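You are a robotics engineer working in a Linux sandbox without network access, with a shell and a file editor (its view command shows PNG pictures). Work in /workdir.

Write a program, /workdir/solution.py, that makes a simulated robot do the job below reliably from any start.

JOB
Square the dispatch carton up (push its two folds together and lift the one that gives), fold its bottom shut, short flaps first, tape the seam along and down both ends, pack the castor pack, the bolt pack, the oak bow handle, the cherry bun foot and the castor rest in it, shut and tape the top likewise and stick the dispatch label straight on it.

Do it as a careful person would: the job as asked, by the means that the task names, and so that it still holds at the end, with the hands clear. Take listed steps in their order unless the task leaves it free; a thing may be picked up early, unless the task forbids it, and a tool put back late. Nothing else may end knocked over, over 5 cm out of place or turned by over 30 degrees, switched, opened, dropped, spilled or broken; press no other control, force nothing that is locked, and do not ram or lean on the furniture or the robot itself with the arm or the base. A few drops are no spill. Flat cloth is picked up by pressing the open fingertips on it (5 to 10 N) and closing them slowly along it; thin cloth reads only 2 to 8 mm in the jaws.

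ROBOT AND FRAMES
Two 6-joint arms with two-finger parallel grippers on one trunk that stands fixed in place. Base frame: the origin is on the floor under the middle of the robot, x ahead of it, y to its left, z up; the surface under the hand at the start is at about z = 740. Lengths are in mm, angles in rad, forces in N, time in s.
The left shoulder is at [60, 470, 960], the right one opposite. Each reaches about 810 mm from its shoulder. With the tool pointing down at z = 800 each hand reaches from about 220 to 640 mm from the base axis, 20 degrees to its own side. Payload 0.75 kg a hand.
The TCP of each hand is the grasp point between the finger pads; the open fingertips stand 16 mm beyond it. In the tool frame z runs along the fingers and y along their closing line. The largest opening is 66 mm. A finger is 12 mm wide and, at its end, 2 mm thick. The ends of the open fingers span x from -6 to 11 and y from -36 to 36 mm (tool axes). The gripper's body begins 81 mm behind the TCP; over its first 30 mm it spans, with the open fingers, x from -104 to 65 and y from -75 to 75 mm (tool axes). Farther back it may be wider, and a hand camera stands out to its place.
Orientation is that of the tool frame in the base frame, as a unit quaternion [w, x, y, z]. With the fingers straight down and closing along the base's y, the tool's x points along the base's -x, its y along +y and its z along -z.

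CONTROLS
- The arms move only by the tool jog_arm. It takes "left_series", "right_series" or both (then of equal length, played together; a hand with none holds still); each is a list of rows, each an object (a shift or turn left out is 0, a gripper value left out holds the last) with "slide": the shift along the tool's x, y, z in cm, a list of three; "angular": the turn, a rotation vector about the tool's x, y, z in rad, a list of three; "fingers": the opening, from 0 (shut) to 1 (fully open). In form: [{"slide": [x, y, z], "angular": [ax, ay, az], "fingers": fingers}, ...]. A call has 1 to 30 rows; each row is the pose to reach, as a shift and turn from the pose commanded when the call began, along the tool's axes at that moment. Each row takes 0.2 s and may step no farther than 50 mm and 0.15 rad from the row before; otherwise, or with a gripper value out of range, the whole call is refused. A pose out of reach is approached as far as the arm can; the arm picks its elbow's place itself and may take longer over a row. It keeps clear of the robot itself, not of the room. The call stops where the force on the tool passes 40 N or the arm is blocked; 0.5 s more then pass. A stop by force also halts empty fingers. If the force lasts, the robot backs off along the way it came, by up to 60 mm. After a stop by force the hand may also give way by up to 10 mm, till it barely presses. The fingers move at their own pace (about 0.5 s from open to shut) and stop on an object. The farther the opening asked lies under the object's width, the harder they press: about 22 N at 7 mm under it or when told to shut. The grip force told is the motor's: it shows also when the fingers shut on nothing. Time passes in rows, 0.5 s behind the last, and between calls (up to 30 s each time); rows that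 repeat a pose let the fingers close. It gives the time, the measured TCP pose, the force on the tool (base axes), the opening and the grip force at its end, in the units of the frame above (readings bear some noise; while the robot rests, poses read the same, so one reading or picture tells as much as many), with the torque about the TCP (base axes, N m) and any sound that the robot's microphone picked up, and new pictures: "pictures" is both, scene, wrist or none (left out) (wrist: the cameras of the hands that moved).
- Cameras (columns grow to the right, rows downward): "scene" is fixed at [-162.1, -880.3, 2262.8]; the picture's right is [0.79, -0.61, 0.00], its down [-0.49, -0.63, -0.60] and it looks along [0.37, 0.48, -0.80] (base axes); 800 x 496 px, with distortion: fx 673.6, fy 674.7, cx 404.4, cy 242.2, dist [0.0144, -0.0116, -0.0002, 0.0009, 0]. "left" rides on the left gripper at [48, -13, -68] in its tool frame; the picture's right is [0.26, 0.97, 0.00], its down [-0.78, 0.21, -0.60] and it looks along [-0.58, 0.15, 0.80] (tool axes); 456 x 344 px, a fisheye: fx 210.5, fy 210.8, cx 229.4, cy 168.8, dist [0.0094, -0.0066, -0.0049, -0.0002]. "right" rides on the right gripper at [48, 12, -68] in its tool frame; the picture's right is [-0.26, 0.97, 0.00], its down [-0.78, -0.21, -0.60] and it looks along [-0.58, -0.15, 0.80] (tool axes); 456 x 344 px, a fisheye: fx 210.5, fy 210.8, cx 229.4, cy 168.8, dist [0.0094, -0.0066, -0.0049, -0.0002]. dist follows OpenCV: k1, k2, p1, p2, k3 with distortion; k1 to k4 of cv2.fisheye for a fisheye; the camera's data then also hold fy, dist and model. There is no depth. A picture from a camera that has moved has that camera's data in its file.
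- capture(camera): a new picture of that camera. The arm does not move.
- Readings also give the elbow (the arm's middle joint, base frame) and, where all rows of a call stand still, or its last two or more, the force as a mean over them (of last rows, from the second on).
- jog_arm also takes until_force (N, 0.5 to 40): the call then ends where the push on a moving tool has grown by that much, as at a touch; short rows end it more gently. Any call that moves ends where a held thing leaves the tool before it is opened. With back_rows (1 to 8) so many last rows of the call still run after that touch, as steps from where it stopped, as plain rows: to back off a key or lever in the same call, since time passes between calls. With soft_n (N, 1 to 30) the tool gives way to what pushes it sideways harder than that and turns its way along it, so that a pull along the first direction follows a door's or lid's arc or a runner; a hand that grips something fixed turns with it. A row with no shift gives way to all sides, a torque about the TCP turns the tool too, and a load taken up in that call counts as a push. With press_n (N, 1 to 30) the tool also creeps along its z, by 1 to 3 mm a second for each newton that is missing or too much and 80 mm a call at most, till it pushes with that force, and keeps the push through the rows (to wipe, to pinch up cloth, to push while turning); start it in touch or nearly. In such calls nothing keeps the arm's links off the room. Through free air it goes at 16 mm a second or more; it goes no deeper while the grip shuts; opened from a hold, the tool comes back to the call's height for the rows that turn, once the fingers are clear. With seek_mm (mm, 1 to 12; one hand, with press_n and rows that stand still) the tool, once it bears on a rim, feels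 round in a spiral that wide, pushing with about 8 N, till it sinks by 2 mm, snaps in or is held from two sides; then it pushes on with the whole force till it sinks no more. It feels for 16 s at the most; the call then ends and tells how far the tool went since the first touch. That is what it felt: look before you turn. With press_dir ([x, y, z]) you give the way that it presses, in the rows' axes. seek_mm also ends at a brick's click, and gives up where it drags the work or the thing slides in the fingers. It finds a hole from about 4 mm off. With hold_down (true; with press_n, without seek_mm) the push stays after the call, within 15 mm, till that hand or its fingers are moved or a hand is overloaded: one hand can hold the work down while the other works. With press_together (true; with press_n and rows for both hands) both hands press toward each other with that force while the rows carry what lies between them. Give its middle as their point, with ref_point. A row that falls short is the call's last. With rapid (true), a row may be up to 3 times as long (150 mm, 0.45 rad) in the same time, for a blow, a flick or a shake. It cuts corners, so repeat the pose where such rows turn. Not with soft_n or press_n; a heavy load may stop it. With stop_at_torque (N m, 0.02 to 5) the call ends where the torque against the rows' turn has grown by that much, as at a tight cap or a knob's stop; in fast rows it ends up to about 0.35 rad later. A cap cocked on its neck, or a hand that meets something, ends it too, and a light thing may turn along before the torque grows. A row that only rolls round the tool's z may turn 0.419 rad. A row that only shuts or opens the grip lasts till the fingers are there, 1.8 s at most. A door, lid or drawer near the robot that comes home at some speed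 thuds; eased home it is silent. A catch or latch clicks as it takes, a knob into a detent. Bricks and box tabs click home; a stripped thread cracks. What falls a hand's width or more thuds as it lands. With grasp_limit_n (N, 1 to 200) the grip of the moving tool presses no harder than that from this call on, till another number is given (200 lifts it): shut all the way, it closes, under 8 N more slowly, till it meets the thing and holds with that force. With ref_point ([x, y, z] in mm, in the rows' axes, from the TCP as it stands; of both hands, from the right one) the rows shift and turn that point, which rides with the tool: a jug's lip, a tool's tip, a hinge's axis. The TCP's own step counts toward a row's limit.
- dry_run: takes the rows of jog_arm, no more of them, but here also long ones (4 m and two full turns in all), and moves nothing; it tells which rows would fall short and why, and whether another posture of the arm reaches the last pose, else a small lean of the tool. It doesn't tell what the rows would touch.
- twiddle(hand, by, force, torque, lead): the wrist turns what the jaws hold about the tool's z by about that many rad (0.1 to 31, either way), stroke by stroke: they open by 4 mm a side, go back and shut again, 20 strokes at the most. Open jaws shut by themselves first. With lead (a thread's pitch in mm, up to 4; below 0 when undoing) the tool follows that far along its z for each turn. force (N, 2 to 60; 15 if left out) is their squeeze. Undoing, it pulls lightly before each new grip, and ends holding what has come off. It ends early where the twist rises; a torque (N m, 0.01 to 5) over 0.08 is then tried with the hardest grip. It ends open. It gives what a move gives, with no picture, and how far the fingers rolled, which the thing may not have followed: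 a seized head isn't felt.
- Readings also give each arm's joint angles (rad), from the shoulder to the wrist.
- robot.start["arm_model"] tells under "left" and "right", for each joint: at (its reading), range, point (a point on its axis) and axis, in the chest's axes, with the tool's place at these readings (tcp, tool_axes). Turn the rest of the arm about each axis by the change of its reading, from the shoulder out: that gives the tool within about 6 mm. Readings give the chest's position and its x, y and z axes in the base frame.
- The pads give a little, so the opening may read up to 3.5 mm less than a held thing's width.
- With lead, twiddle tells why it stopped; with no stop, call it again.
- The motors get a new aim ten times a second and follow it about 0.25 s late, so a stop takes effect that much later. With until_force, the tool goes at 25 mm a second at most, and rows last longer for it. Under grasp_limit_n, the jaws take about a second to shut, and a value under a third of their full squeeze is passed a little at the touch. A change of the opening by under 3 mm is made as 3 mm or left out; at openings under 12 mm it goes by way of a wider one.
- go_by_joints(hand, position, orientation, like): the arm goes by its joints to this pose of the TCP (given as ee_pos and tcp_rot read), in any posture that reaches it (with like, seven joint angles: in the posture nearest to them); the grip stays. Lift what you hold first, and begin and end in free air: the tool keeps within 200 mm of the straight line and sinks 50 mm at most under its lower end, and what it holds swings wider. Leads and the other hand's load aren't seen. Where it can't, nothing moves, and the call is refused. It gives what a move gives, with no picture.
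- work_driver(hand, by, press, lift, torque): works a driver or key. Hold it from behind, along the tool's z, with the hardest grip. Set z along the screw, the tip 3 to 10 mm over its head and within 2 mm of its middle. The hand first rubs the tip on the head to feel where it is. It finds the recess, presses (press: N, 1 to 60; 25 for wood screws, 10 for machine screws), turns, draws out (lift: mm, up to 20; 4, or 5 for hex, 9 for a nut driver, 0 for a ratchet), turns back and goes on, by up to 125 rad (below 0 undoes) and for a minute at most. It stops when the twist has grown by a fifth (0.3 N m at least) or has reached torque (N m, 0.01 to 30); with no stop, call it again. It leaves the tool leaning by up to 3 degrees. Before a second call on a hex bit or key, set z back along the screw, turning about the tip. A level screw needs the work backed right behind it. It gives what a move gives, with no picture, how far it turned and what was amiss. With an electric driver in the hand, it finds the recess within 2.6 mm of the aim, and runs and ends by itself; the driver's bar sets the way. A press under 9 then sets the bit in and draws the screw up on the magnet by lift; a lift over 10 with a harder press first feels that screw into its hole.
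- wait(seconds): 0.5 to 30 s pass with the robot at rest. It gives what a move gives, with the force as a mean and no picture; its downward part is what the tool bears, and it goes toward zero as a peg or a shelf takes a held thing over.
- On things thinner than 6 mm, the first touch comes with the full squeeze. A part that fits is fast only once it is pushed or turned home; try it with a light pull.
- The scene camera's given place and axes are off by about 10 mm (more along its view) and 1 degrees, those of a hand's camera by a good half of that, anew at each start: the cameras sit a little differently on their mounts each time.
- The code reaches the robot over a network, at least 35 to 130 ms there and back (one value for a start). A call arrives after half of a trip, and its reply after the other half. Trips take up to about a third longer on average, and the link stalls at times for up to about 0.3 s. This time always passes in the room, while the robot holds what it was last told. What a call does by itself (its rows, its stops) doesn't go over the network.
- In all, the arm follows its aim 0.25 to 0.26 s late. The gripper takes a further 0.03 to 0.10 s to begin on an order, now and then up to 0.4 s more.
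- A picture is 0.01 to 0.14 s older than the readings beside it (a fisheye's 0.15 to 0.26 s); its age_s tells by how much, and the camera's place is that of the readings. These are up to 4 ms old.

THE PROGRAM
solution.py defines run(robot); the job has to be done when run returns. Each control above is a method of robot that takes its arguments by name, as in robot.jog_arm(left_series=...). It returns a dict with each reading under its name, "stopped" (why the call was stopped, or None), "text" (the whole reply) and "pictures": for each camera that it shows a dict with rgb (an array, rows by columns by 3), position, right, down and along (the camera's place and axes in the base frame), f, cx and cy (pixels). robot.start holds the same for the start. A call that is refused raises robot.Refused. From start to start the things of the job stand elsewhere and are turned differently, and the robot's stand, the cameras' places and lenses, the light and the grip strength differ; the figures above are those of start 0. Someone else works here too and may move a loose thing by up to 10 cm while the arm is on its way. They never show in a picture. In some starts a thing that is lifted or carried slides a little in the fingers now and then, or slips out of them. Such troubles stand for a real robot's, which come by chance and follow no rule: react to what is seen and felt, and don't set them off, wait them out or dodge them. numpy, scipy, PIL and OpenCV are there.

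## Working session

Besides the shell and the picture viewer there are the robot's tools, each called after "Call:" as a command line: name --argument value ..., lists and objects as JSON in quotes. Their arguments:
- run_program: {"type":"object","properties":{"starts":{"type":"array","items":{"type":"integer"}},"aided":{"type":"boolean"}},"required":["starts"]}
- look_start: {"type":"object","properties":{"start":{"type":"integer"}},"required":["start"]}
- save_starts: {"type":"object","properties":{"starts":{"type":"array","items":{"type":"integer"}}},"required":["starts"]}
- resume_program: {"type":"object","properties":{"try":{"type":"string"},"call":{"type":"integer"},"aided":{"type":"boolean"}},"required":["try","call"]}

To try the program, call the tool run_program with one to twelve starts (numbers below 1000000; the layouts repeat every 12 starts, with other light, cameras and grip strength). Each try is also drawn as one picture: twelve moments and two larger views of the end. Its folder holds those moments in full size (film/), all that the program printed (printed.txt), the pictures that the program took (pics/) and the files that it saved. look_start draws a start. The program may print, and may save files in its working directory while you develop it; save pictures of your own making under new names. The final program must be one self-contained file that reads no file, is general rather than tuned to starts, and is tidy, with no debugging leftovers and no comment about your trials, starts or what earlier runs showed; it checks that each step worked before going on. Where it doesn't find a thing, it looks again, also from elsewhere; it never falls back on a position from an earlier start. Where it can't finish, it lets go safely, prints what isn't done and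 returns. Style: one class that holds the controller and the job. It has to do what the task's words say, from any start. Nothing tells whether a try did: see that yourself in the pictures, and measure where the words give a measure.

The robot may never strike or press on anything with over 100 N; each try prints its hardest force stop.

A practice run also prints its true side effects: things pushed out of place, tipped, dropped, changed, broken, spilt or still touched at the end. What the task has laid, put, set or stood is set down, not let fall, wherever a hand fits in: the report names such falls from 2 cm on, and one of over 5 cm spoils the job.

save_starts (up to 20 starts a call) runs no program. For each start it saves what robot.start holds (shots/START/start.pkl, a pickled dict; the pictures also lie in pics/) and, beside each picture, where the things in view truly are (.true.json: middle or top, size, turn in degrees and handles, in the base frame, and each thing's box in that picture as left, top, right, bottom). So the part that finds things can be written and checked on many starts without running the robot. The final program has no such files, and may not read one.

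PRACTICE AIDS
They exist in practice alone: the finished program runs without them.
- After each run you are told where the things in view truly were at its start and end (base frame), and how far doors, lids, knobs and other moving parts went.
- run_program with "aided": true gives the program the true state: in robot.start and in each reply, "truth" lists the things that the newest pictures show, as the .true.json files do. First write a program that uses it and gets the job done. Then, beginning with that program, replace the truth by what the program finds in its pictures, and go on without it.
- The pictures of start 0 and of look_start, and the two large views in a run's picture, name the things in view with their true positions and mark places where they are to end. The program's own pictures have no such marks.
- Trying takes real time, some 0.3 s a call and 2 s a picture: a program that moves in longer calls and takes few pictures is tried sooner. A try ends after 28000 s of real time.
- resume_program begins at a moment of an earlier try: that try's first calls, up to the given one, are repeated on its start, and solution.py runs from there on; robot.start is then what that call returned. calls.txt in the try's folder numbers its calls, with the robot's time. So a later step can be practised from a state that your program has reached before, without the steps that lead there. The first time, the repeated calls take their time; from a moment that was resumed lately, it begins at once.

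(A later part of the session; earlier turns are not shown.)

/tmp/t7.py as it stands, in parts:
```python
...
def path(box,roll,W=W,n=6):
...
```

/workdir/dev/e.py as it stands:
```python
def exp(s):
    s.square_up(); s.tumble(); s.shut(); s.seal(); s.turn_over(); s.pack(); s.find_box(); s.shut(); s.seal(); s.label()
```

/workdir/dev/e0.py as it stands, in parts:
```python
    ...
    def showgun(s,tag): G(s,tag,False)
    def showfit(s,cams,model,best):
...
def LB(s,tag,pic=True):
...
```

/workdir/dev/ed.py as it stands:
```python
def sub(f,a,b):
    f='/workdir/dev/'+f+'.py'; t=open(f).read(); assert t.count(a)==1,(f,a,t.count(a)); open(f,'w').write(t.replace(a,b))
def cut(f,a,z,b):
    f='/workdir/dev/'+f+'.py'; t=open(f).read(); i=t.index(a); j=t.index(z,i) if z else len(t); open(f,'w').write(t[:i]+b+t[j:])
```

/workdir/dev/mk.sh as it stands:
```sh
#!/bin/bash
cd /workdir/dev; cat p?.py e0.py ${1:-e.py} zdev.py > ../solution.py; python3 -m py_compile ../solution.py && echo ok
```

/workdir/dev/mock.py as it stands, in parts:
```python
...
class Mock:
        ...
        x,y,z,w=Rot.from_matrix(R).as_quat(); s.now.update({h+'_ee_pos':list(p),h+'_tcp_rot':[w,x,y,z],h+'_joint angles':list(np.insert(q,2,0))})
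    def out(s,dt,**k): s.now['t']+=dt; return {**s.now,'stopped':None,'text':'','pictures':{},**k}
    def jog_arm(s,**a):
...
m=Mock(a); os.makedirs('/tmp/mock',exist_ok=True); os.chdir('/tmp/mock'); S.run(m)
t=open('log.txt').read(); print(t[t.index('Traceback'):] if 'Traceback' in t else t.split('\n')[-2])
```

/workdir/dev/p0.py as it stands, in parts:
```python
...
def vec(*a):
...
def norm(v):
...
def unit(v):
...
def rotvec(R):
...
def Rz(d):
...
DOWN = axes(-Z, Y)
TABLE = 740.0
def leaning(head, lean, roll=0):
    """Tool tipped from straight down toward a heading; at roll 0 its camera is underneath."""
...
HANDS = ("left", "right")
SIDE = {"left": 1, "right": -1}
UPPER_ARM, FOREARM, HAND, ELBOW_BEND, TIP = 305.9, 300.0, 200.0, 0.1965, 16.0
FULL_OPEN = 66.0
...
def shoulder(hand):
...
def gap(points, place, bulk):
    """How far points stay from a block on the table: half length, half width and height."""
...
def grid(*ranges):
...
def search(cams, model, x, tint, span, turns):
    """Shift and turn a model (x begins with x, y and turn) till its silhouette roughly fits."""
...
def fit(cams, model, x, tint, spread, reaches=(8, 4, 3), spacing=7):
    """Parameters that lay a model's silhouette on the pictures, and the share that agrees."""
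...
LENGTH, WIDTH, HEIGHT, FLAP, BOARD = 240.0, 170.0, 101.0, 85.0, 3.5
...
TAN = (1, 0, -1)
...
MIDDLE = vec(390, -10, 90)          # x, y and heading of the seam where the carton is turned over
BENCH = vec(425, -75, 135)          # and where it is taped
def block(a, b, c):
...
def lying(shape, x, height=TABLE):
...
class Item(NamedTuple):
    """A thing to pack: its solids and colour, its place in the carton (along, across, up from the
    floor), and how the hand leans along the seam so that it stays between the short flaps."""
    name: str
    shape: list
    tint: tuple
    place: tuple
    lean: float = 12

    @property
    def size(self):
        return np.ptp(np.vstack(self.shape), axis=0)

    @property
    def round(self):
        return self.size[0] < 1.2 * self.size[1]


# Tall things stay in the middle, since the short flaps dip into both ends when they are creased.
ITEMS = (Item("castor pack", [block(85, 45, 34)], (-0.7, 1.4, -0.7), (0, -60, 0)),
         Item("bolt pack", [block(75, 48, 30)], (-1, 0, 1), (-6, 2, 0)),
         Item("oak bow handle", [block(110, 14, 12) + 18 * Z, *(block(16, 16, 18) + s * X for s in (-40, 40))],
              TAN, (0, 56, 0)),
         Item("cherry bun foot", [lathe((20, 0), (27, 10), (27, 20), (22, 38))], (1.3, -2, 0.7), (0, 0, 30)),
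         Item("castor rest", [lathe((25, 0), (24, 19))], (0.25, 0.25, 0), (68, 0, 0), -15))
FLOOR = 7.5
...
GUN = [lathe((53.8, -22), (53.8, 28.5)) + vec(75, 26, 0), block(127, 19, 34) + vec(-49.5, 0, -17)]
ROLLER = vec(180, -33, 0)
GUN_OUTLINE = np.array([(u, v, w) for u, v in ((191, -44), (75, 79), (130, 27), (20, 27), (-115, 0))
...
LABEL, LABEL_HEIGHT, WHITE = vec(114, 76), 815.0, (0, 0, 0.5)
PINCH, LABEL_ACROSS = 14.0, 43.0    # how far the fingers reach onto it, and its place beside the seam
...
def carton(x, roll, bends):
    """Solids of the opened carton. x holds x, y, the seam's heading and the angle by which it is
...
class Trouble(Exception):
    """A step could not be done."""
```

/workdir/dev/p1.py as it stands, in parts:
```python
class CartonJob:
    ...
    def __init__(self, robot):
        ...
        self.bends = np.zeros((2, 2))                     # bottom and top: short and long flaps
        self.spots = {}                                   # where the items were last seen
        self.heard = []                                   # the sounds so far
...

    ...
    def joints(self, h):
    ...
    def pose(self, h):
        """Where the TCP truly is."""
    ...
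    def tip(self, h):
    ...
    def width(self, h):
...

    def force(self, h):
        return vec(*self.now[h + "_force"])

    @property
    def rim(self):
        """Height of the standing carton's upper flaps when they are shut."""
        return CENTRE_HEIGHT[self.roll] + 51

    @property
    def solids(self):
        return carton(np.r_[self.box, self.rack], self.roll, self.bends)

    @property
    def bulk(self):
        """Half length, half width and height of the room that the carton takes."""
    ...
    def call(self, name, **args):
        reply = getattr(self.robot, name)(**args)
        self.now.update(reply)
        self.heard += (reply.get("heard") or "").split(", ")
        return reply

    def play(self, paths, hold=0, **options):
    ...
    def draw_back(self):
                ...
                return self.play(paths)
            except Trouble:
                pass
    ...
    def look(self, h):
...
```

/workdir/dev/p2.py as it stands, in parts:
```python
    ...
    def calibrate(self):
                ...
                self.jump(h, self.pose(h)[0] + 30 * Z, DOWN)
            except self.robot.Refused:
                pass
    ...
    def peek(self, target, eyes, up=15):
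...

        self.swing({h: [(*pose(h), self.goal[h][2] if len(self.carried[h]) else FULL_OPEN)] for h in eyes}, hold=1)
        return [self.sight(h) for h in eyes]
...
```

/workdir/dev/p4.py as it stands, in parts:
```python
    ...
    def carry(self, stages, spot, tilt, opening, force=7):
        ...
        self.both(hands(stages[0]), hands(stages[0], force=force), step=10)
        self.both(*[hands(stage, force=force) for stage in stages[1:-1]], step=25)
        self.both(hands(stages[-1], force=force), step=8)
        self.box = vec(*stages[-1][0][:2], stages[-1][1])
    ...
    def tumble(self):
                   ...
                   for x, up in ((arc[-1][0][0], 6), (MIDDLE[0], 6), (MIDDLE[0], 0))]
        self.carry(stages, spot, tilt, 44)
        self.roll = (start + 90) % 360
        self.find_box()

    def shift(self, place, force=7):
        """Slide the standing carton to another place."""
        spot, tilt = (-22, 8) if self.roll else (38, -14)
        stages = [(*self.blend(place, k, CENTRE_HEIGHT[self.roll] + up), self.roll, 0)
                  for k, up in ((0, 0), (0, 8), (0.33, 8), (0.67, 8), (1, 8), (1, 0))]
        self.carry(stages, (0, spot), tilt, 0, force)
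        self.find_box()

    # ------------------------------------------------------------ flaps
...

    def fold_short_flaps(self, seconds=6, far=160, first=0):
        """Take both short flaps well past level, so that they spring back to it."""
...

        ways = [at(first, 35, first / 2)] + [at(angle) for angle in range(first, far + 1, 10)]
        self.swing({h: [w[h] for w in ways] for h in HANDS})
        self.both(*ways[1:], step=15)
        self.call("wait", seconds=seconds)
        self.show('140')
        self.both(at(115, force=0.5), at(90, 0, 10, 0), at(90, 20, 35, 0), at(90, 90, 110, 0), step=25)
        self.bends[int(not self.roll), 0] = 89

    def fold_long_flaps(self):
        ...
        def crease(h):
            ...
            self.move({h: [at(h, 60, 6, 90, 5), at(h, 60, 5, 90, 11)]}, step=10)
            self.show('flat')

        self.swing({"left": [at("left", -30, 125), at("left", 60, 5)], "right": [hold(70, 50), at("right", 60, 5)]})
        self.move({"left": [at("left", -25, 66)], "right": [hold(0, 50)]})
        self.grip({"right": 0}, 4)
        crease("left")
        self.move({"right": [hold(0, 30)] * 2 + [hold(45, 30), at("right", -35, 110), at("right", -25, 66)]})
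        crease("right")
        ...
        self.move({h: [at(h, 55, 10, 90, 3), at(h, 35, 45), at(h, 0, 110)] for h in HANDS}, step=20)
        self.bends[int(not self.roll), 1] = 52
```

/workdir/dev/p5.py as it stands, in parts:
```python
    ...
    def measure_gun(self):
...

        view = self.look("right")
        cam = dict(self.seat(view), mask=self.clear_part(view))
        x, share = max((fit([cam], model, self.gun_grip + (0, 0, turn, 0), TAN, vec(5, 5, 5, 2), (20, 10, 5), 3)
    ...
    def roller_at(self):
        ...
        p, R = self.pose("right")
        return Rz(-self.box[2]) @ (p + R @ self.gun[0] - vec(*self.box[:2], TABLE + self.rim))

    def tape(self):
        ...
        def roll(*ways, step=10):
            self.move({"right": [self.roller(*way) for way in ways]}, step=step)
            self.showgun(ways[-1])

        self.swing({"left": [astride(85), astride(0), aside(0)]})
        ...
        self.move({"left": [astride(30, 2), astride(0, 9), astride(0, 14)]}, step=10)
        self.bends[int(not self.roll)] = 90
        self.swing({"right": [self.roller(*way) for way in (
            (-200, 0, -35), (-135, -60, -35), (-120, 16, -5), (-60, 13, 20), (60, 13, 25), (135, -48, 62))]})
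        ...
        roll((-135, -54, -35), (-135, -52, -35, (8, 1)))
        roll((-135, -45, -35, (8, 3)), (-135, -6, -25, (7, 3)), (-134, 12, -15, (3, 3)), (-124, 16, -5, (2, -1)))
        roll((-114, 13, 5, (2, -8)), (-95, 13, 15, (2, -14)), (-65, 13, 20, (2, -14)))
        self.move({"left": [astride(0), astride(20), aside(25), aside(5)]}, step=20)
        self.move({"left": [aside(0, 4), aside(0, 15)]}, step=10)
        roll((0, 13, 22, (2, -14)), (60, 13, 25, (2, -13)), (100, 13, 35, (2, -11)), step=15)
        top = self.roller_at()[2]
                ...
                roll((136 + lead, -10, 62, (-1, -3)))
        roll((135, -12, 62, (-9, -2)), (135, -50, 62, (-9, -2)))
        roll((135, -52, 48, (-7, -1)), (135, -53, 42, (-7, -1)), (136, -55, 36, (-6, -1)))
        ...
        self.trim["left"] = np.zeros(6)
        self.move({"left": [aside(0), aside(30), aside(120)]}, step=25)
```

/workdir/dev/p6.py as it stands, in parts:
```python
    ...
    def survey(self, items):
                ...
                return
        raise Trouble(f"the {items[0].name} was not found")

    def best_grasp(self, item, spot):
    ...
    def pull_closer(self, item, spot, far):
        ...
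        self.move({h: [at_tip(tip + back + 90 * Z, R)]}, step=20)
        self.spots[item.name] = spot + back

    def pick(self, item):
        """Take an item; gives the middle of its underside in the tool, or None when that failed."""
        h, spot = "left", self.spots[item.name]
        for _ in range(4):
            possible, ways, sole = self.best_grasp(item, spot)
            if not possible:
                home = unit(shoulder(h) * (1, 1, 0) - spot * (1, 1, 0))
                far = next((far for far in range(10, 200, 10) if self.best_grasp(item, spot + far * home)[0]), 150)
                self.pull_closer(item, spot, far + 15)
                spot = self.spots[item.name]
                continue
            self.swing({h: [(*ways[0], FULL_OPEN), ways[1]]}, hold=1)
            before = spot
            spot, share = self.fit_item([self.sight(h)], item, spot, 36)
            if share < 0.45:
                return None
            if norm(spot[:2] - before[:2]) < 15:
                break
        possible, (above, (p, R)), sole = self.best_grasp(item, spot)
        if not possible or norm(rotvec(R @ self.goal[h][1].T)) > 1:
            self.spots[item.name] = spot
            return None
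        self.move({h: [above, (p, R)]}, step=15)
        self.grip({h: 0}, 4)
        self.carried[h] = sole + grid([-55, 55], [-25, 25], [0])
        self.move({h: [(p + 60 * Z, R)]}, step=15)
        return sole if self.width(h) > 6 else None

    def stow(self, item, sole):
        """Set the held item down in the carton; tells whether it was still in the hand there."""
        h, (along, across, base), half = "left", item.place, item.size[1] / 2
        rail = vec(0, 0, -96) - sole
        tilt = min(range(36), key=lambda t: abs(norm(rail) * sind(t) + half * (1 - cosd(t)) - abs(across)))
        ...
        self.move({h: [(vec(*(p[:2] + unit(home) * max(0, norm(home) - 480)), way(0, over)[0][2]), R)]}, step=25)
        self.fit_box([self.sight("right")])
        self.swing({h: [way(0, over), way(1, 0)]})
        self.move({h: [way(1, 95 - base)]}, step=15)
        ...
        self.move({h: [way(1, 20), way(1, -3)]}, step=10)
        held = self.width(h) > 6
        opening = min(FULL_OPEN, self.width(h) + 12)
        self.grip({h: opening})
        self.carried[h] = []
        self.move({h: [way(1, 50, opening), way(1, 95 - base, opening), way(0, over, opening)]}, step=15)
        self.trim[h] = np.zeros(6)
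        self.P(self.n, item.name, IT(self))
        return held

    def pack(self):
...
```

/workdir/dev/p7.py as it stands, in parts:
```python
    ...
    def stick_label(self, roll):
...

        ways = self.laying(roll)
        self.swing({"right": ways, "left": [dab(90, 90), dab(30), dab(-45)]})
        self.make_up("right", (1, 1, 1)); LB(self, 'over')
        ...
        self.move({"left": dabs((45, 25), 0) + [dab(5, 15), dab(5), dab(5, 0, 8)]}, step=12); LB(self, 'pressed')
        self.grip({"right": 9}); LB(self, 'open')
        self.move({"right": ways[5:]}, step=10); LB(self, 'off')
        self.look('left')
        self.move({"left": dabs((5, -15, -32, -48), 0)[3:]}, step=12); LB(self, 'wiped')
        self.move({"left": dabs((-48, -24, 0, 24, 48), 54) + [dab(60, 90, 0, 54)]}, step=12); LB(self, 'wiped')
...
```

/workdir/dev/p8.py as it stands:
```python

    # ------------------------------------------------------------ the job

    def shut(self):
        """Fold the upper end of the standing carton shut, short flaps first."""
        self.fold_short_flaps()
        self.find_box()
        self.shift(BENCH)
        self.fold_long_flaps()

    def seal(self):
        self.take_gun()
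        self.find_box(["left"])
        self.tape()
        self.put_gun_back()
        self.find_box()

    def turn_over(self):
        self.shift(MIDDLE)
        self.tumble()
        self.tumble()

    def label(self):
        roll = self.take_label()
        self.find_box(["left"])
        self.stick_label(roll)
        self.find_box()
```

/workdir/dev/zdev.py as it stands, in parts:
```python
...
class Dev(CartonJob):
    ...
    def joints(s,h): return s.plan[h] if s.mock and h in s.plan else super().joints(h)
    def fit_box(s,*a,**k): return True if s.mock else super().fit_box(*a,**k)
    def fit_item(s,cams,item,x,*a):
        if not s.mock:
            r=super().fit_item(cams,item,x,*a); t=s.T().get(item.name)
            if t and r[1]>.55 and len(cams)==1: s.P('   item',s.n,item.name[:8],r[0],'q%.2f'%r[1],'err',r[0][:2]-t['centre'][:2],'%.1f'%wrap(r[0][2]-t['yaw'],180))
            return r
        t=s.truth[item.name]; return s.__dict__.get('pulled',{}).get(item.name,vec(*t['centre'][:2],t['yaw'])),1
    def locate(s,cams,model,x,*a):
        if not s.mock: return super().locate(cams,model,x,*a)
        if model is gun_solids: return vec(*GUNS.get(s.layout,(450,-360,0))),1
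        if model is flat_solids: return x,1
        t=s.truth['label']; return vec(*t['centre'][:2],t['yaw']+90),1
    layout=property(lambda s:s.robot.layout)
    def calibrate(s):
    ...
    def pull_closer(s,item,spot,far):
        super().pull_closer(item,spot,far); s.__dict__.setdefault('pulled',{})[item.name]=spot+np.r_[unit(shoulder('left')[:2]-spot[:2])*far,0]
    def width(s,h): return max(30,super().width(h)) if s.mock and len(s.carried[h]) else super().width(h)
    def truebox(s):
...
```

```bash
cd /workdir && python3 - <<'E'
import sys; sys.path.insert(0,'/workdir/dev')
from ed import *
# ---- p1
sub('p1','''        reply = getattr(self.robot, name)(**args)
''','''        try:
            reply = getattr(self.robot, name)(**args)
        except self.robot.Refused as refusal:
            raise Trouble(f"a move was refused: {refusal}") from refusal
''')
sub('p1','''        self.spots = {} ''','''        self.former = None                                # roll and bends before an unchecked step
        self.flat = None                                  # the carton's pose while it is flat
        self.gun = self.gun_grip = self.gun_rest = None   # its roller in the tool, its slip, its place
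        self.spots = {} ''')
sub('p1','''            self.trim[h] = np.zeros(6)
        for _ in range(3):''','''            self.trim[h], self.plan[h] = np.zeros(6), self.joints(h)
        for _ in range(3):''')
sub('p1','''    def force(self, h):
        return vec(*self.now[h + "_force"])
''','''    def force(self, h):
        return vec(*self.now[h + "_force"])

    def holds(self, h):
        return len(self.carried[h]) > 0

    def forget_load(self, h):
        self.load[h], self.carried[h], self.contact[h] = None, [], np.zeros(3)

    def on_box(self, point):
        """A point in the standing carton's frame: along the seam, across it and over the rim."""
        return Rz(-self.box[2]) @ (point - vec(*self.box[:2], TABLE + self.rim))
''')
# ---- p2
sub('p2','except self.robot.Refused:','except Trouble:')
sub('p2','if len(self.carried[h]) else','if self.holds(h) else')
cut('p2','    def fit_box(',None,'''    def match_box(self, cams, roll, bends):
        """The pose at which the carton in a given state suits the pictures best, and how well."""
        def model(x):
            return carton(x, roll, bends)

        best = (np.r_[self.box, self.rack], 0)
        for span, turn in ((30, 8), (120, 32)):
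            x = search(cams, model, np.r_[self.box, self.rack], TAN, span, np.linspace(-turn, turn, 9))
            x = search(cams, model, x, TAN, 18, (-4, -2, 0, 2, 4))
            loose = 0.1 if bends[0, 1] > 80 else 10
            best = max(best, fit(cams, model, x, TAN, vec(30, 30, 10, loose)), key=lambda b: b[1])
            if best[1] > 0.7:
                break
        self.showfit(cams, model, best)
        return best

    def expect(self, roll, end=0, bends=None):
        """Note the state that a step is about to give the carton; the next look has to confirm it."""
        self.former = self.former or (self.roll, self.bends.copy())
        self.roll = roll
        if bends:
            self.bends[end] = bends

    def fit_box(self, cams):
        """Bring what is known of the carton into line with pictures; tells whether they show it."""
        state = self.roll, self.bends
        x, share = self.match_box(cams, *state)
        if self.former and share < 0.85:
            other, rival = self.match_box(cams, *self.former)
            if rival > share + 0.03:
                x, share, state = other, rival, self.former
        if share > 0.55:
            self.box, self.rack, (self.roll, self.bends), self.former = x[:3], x[3], state, None
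        return share > 0.55

    def find_box(self):
        """Look at the carton with the empty hands; tells whether it is as and where it was expected."""
        box, roll, bends = self.box, self.roll, self.bends.copy()
        for back, side, high in ((70, 200, 170), (20, 260, 120), (120, 240, 200)):
            top = vec(*np.clip(self.box[:2], (350, -110), (480, 60)), TABLE + self.bulk[2])
            eyes = {h: top + vec(-back, side * SIDE[h], high) for h in HANDS if not self.holds(h)}
            if self.fit_box(self.peek(top - self.bulk[2] / 2 * Z, eyes)):
                return self.roll == roll and (self.bends == bends).all() and norm(self.box[:2] - box[:2]) < 22
        raise Trouble("the carton is not where and how it should be")
''')
# ---- p4
sub('p4','''        self.carry(stages, spot, tilt, 44)
        self.roll = (start + 90) % 360
        self.find_box()
''','''        self.carry(stages, spot, tilt, 44)
        self.find_box()

    def turn_to(self, roll):
        for _ in range(6):
            if self.roll == roll:
                return
            self.insist(self.tumble)
        raise Trouble("the carton could not be turned over")
''')
sub('p4','''        self.both(*[hands(stage, force=force) for stage in stages[1:-1]], step=25)
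''','''        if abs(norm((self.tip("left") - self.tip("right"))[:2]) - LENGTH - 2 * BOARD) > 16:
            raise Trouble("the hands did not meet the carton's ends")
        if stages[-1][2] != self.roll:
            self.expect(stages[-1][2] % 360)
        self.both(*[hands(stage, force=force) for stage in stages[1:-1]], step=25)
''')
sub('p4','''        self.carry(stages, (0, spot), tilt, 0, force)
        self.find_box()
''','''        self.carry(stages, (0, spot), tilt, 0)
        self.find_box()

    def is_at(self, place, slack=20):
        return norm(self.box[:2] - place[:2]) < slack and abs(self.box[2] - place[2]) < slack / 2.5

    def bring_to(self, place):
        for _ in range(4):
            if self.is_at(place):
                return
            self.insist(self.shift, place)
        raise Trouble("the carton could not be moved")
''')
sub('p4','def shift(self, place, force=7):','def shift(self, place):')
sub('p4','def fold_short_flaps(self, seconds=6, far=160, first=0):','def fold_short_flaps(self):')
sub('p4','''        ways = [at(first, 35, first / 2)] + [at(angle) for angle in range(first, far + 1, 10)]
''','''        self.bring_to(MIDDLE)
        ways = [at(0, 35)] + [at(angle) for angle in range(0, 161, 10)]
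''')
sub('p4','''        self.call("wait", seconds=seconds)
        self.show('140')
''','''        self.call("wait", seconds=6)
        depth = max(self.on_box(self.tip(h))[2] for h in HANDS)
        self.show('140 depth %.0f' % depth)
''')
sub('p4','''        self.bends[int(not self.roll), 0] = 89
''','''        self.bends[self.upper, 0] = 89
        if not self.find_box() or depth > -25:
            raise Trouble("the short flaps were not creased")
''')
sub('p4','''            self.show('flat')

        self.swing(''','''            self.show('flat %.0f' % self.on_box(self.tip(h))[2])
            if not -12 < self.on_box(self.tip(h))[2] < 16:
                raise Trouble("a long flap did not come down flat")

        self.bring_to(BENCH)
        self.swing(''')
sub('p4','''        self.grip({"right": 0}, 4)
        crease("left")''','''        self.grip({"right": 0}, 4)
        self.expect(self.roll, self.upper, (89, 52))
        crease("left")''')
sub('p4','''        self.bends[int(not self.roll), 1] = 52
''','''        if not self.find_box():
            raise Trouble("the long flaps were not creased")
''')
sub('p1','''    @property
    def solids(self):''','''    @property
    def upper(self):
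        """Which end of the standing carton is up: 0 the bottom, 1 the top."""
        return int(self.roll == 0)

    @property
    def solids(self):''')
E
grep -n "def take_gun" -A16 dev/p5.py
```

```text
34:    def take_gun(self):
35-        h, gun = "right", self.find_gun()
36-        (p, R), above = self.gun_grasp(gun)
37-        self.swing({h: [(p + 130 * Z - 30 * X, R, 50), (p, R), above]}, hold=1)
38-        gun, share = self.locate([self.sight(h)], gun_solids, gun, TAN, 30, 0)
39-        self.P('   near', gun, share)
40-        (p, R), above = self.gun_rest = self.gun_grasp(gun)
41-        self.move({h: [(p + 40 * Z - 14 * X, R), (p, R)]}, step=20)
42-        self.grip({h: 0}, 4)
43-        self.load[h] = (5.5, R.T @ Rz(gun[2]) @ vec(55, 20, 0))
44-        self.move({h: [(p + 30 * Z, R)]}, step=8)
45-        self.move({h: [above]}, step=15)
46-        self.hold_gun_at(vec(0, -2, 55, 0))
47-        self.measure_gun()
48-
49-    @staticmethod
50-    def gun_in_tool(x):
```

```bash
cd /workdir && python3 - <<'E'
import sys; sys.path.insert(0,'/workdir/dev')
from ed import *
cut('p5','    def take_gun(self):','    @staticmethod','''    def take_gun(self):
        h, gun = "right", self.find_gun()
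        (p, R), above = self.gun_grasp(gun)
        self.swing({h: [(p + 130 * Z - 30 * X, R, 50), (p, R), above]}, hold=1)
        for up in (60, 0):
            seen, share = self.locate([self.sight(h)], gun_solids, gun, TAN, 30, 0)
            self.P('   near', seen - gun, share)
            if share < 0.45 or norm(seen[:2] - gun[:2]) > 15:
                raise Trouble("the tape gun is not where it was")
            if up:
                gun = seen
                (p, R), above = self.gun_grasp(gun)
            self.move({h: [(p + max(up, 0) * (Z - X / 3), R)]}, step=20)
        self.grip({h: 0}, 4)
        if abs(self.width(h) - HANDLE) > 5:
            self.grip({h: 50})
            raise Trouble("the tape gun's handle was missed")
        self.gun_rest = self.gun_rest or ((p, R), above)
        self.load[h] = (5.5, R.T @ Rz(gun[2]) @ vec(55, 20, 0))
        self.hold_gun_at(vec(0, -2, 55, 0))
        self.move({h: [(p + 30 * Z, R)]}, step=8)
        self.move({h: [above]}, step=15)
        self.measure_gun()

''')
sub('p5','max(up, 0) * (Z - X / 3)','up * (Z - X / 3)')
sub('p0','ROLLER = vec(180, -33, 0)','ROLLER, HANDLE = vec(180, -33, 0), 22.0')
sub('p5','''        view = self.look("right")
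        cam = dict(self.seat''','''        if self.width("right") < HANDLE / 2:
            raise Trouble("the tape gun has slipped out")
        view = self.look("right")
        cam = dict(self.seat''')
sub('p5','''        self.load[h], self.carried[h], self.contact[h] = None, [], np.zeros(3)
        self.grip({h: 0}, 2)
        self.grip({h: 50})
''','''        self.forget_load(h)
        self.grip({h: 0}, 2)
        self.grip({h: 50})
        self.gun_rest = None
''')
sub('p5','''        return Rz(-self.box[2]) @ (p + R @ self.gun[0] - vec(*self.box[:2], TABLE + self.rim))''','''        return self.on_box(p + R @ self.gun[0])''')
sub('p5','''            self.move({"right": [self.roller(*way) for way in ways]}, step=step)
            self.showgun(ways[-1])
''','''            """Tells whether tape was heard coming off the roll."""
            before = len(self.heard)
            self.move({"right": [self.roller(*way) for way in ways]}, step=step)
            self.showgun(ways[-1])
            return "rip" in self.heard[before:]
''')
sub('p5','''        self.bends[int(not self.roll)] = 90
''','''        self.P('   astride %.0f' % self.on_box(self.tip("left"))[2])
        if not -10 < self.on_box(self.tip("left"))[2] < 20:
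            raise Trouble("the flaps could not be held down")
        self.expect(self.roll, self.upper, (90, 90))
''')
sub('p5','''        roll((-135, -45, -35, (8, 3)), (-135, -6, -25, (7, 3)), (-134, 12, -15, (3, 3)), (-124, 16, -5, (2, -1)))
        roll((-114, 13, 5, (2, -8)), (-95, 13, 15, (2, -14)), (-65, 13, 20, (2, -14)))''','''        laid = [roll((-135, -45, -35, (8, 3)), (-135, -6, -25, (7, 3)))]
        laid += [roll((-134, 12, -15, (3, 3)), (-124, 16, -5, (2, -1)), (-114, 13, 5, (2, -8)),
                      (-95, 13, 15, (2, -14)), (-65, 13, 20, (2, -14)))]''')
sub('p5','        roll((0, 13, 22, (2, -14)), (60','        laid += [roll((0, 13, 22, (2, -14)), (60')
sub('p5','(100, 13, 35, (2, -11)), step=15)','(100, 13, 35, (2, -11)), step=15)]')
sub('p5','''        roll((135, -12, 62, (-9, -2)), (135, -50, 62, (-9, -2)))''','''        laid += [roll((135, -12, 62, (-9, -2)), (135, -50, 62, (-9, -2))) and self.roller_at()[2] < -35]
        before = len(self.heard)''')
sub('p5','''        self.move({"left": [aside(0), aside(30), aside(120)]}, step=25)
''','''        self.move({"left": [aside(0), aside(30), aside(120)]}, step=25)
        if not all(laid) or "snap" not in self.heard[before:]:
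            raise Trouble(f"the tape was not laid all the way and cut {laid}")
''')
# ---- packing
cut('p6','    def pick(self, item):','    def stow(','''    def pick(self, item):
        """Take an item from the table."""
        h, spot = "left", self.spots[item.name]
        for _ in range(5):
            possible, ways, _ = self.best_grasp(item, spot)
            if not possible:
                home = unit(shoulder(h) * (1, 1, 0) - spot * (1, 1, 0))
                far = next((far for far in range(10, 200, 10) if self.best_grasp(item, spot + far * home)[0]), 150)
                spot = self.pull_closer(item, spot, far + 15)
                continue
            self.swing({h: [(*ways[0], FULL_OPEN), ways[1]]}, hold=1)
            before = spot
            spot, share = self.fit_item([self.sight(h)], item, spot, 36)
            if share < 0.45:
                raise Trouble(f"the {item.name} is not where it was")
            possible, (above, (p, R)), sole = self.best_grasp(item, spot)
            if possible and norm(spot[:2] - before[:2]) < 15 and norm(rotvec(R @ self.goal[h][1].T)) < 1:
                break
        else:
            raise Trouble(f"the {item.name} is out of reach")
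        self.move({h: [above, (p, R)]}, step=15)
        self.grip({h: 0}, 4)
        self.P('   grip %.1f' % self.width(h), self.pose(h)[0] - p)
        if abs(self.width(h) - item.grip) > 7 or self.pose(h)[0][2] > p[2] + 8:
            self.grip({h: FULL_OPEN})
            raise Trouble(f"the {item.name} was not gripped properly")
        self.carried[h] = sole + grid([-55, 55], [-25, 25], [0])
        self.move({h: [(p + 60 * Z, R)]}, step=15)

''')
sub('p6','        self.spots[item.name] = spot + back\n','        return spot + back\n')
sub('p6','''    def stow(self, item, sole):
        """Set the held item down in the carton; tells whether it was still in the hand there."""
        h, (along, across, base), half = "left", item.place, item.size[1] / 2
''','''    def stow(self, item):
        """Set the held item down in the carton."""
        h, (along, across, base), half = "left", item.place, item.size[1] / 2
        sole = self.carried[h].mean(0)
''')
sub('p6','''        self.fit_box([self.sight("right")])
''','''        if not self.fit_box([self.sight("right")]):
            self.find_box()
''')
sub('p6','''        held = self.width(h) > 6
''','''        self.P('   down', self.pose(h)[0] - self.goal[h][0])
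        if self.width(h) < 6:
            raise Trouble(f"the {item.name} has slipped out")
''')
sub('p6','        self.carried[h] = []\n        self.move({h: [way(1, 50','        self.forget_load(h)\n        self.move({h: [way(1, 50')
cut('p6','        return held\n',None,'''
    def pack_item(self, item):
        h, inside = "left", False
        for attempt in range(6):
            try:
                if not self.holds(h):
                    if attempt or self.spots.get(item.name) is None:
                        self.survey(ITEMS[ITEMS.index(item):])
                    if self.spots[item.name] is None:
                        break
                    self.pick(item)
                self.stow(item)
                inside = True
                break
            except Trouble as trouble:
                self.P('  !!', trouble)
                inside = gap(self.tip(h)[None], self.box, self.bulk + 100 * Z) < 0
                self.draw_back()
                if self.width(h) < 6:
                    self.forget_load(h)
                self.find_box()
        if not inside or self.holds(h):
            raise Trouble(f"the {item.name} could not be packed")
        self.spots[item.name] = None

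    def pack(self):
        self.bring_to(MIDDLE)
        for item in ITEMS:
            self.pack_item(item)
        self.find_box()
''')
sub('p6','''        raise Trouble(f"the {items[0].name} was not found")
''','')
sub('p0','''    its solids and colour, its place in the carton''','') if 0 else None
sub('p0','''    """A thing to pack: its solids and colour, its place in the carton (along, across, up from the
    floor), and how the hand leans along the seam so that it stays between the short flaps."""''','''    """A thing to pack: its solids, its colour, its width in the fingers, its place in the carton
    (along, across, up from the floor), and the hand's lean that keeps it between the short flaps."""''')
sub('p0','    tint: tuple\n','    tint: tuple\n    grip: float\n')
sub('p0','(-0.7, 1.4, -0.7), (0','(-0.7, 1.4, -0.7), 44, (0')
sub('p0','(-1, 0, 1), (-6','(-1, 0, 1), 47, (-6')
sub('p0','TAN, (0, 56','TAN, 14, (0, 56')
sub('p0','(1.3, -2, 0.7), (0','(1.3, -2, 0.7), 53, (0')
sub('p0','(0.25, 0.25, 0), (68','(0.25, 0.25, 0), 48, (68')
sub('p6','self.survey(ITEMS[ITEMS.index(item):])','self.survey(items)')
sub('p6','''    def pack_item(self, item):
        h, inside = "left", False''','''    def pack_first(self, items):
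        """Pack the first of the items that are left; one that slips out over the carton is in it."""
        h, item, inside = "left", items[0], False''')
sub('p6','''        for item in ITEMS:
            self.pack_item(item)''','''        for k in range(len(ITEMS)):
            self.pack_first(ITEMS[k:])''')
# ---- label
sub('p7','''        self.trim[h] = np.zeros(6)
        return roll

    def stick_label(self, roll):''','''        self.trim[h] = np.zeros(6)
        self.carried[h], self.label_roll = grid([-38, 38], [-30, 30], [TIP + 80]), roll

    def stick_label(self):''')
sub('p7','ways = self.laying(roll)\n        self.swing({"right": ways,','ways = self.laying(self.label_roll)\n        self.swing({"right": ways,')
sub('p7','''        self.grip({"right": 9}); LB(self, 'open')''','''        self.forget_load("right")
        self.grip({"right": 9}); LB(self, 'open')''')
sub('p7',"        self.look('left')\n","")
open('/workdir/dev/p7.py','a').write('''
    def label_skew(self):
        """By how many degrees the label on the carton lies askew."""
        def model(x):
            return lying([block(*LABEL, 0.5)], x, TABLE + self.rim + BOARD)

        self.find_box()
        place = self.finger((0, LABEL_ACROSS, self.rim), DOWN)[0] - TIP * Z
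        cams = self.peek(place, {"left": place + vec(-20, 60, 210)})
        x = search(cams, model, np.r_[place[:2], self.box[2]], WHITE, 60, range(-40, 41, 8))
        x, share = fit(cams, model, x, WHITE, vec(20, 20, 10), (8, 4, 3), 5)
        self.P('   label', self.on_box(np.r_[x[:2], 0]), x[2] - self.box[2], share)
        if share < 0.5:
            raise Trouble("the label is not on the carton")
        return abs(x[2] - self.box[2])
''')
sub('p1','''        self.spots = {} ''','''        self.label_roll = 0                               # of the hand that holds the label
        self.spots = {} ''')
open('/workdir/dev/p8.py','w').write('''
    # ------------------------------------------------------------ the job

    def shut(self):
        """Fold the upper end of the standing carton shut, short flaps first."""
        self.insist(self.fold_short_flaps)
        self.insist(self.fold_long_flaps)

    def have_gun(self):
        if self.holds("right") and self.width("right") < HANDLE / 2:
            self.forget_load("right")
        if not self.holds("right"):
            self.take_gun()

    def lay_tape(self):
        if self.holds("right") and not self.is_at(BENCH, 40):
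            self.put_gun_back()
        if not self.holds("right"):
            self.bring_to(BENCH)
        self.have_gun()
        self.find_box()
        if not self.is_at(BENCH, 40):
            raise Trouble("the carton has moved")
        self.tape()
        self.find_box()
        if self.bends[self.upper, 1] < 90:
            raise Trouble("the tape does not hold the flaps")

    def return_gun(self):
        if self.gun_rest:
            self.have_gun()
            self.measure_gun()
            self.put_gun_back()

    def seal(self):
        self.insist(self.lay_tape, tries=4)
        self.insist(self.return_gun)

    def close_bottom(self):
        self.turn_to(180)
        self.shut()

    def turn_over(self):
        self.bring_to(MIDDLE)
        self.turn_to(0)

    def put_label_on(self):
        if not self.holds("right"):
            self.bring_to(BENCH)
            self.take_label()
        self.find_box()
        self.stick_label()
        return self.label_skew()

    def label(self):
        if self.insist(self.put_label_on) > 8:
            raise Trouble("the label lies askew")

    def let_go(self):
        """Put down what the hands hold, as well as can be, and take them clear."""
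        self.draw_back()
        try:
            if self.gun_rest and self.width("right") > HANDLE / 2:
                self.put_gun_back()
            if self.holds("left"):
                sole, R = self.carried["left"].mean(0), leaning(0, 12)
                ways = [(vec(400, 330, TABLE + up) - R @ sole, R) for up in (150, 0)]
                self.swing({"left": ways})
                self.move({"left": ways[1:]}, step=10)
            self.grip({h: FULL_OPEN for h in HANDS})
        except Trouble:
            pass
        self.draw_back()

    def run(self):
        steps = (("square the carton up", self.square_up), ("fold its bottom shut", self.close_bottom),
                 ("tape the bottom", self.seal), ("stand it upright", self.turn_over), ("pack it", self.pack),
                 ("fold its top shut", self.shut), ("tape the top", self.seal), ("label it", self.label))
        for k, (_, step) in enumerate(steps):
            try:
                step()
            except Trouble as trouble:
                self.let_go()
                print(f"Stopped because {trouble}. Not done: {', '.join(name for name, _ in steps[k:])}.")
                return
        print("The carton is packed, taped and labelled.")
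''')
open('/workdir/dev/e.py','w').write('''def exp(s):
    s.run()
''')
# ---- dev
sub('zdev','''    def fit_box(s,*a,**k): return True if s.mock else super().fit_box(*a,**k)
''','''    def fit_box(s,*a,**k):
        if s.mock: s.former=None; return True
        return super().fit_box(*a,**k)
    def label_skew(s):
        try: return super().label_skew()
        except Trouble:
            if s.mock: return 0
            raise
    def let_go(s):
        s.P('Traceback',*[f'{f.name}:{f.lineno}' for f in traceback.extract_tb(sys.exc_info()[2])],repr(sys.exc_info()[1])); super().let_go()
    def pick(s,item):
        s.item=item.grip; super().pick(item)
''')
sub('zdev','''        super().pull_closer(item,spot,far); s.__dict__.setdefault('pulled',{})[item.name]=spot+np.r_[unit(shoulder('left')[:2]-spot[:2])*far,0]''','''        r=super().pull_closer(item,spot,far); s.__dict__.setdefault('pulled',{})[item.name]=r; return r''')
sub('zdev','''    def width(s,h): return max(30,super().width(h)) if s.mock and len(s.carried[h]) else super().width(h)''','''    def width(s,h): return max(super().width(h),22 if h=='right' else s.__dict__.get('item',0)) if s.mock else super().width(h)''')
sub('zdev','''        if model is gun_solids: return vec(*GUNS.get(s.layout,(450,-360,0))),1''','''        if model is gun_solids: return vec(*GUNS.get(s.layout,(450,-360,0))),1''')
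sub('mock',"'pictures':{},**k}","'pictures':{},'heard':'rip, snap',**k}")
sub('mock',"print(t[t.index('Traceback'):] if 'Traceback' in t else t.split('\\n')[-2])","print(*[l for l in t.split('\\n') if 'Traceback' in l or '!!' in l][:3],t.split('\\n')[-2])")
E
sed -i 's/| head -1/| tail -1/' dev/mall; sh dev/mk.sh; dev/mall
```

```text
ok
0 real 19 s, sim 628 s
1 real 20 s, sim 645 s
2 real 19 s, sim 614 s
3 real 18 s, sim 618 s
4 real 18 s, sim 620 s
5 real 17 s, sim 623 s
6 real 17 s, sim 631 s
7 real 17 s, sim 618 s
8 real 17 s, sim 657 s
9 real 16 s, sim 640 s
10 real 17 s, sim 621 s
11 real 17 s, sim 625 s
```

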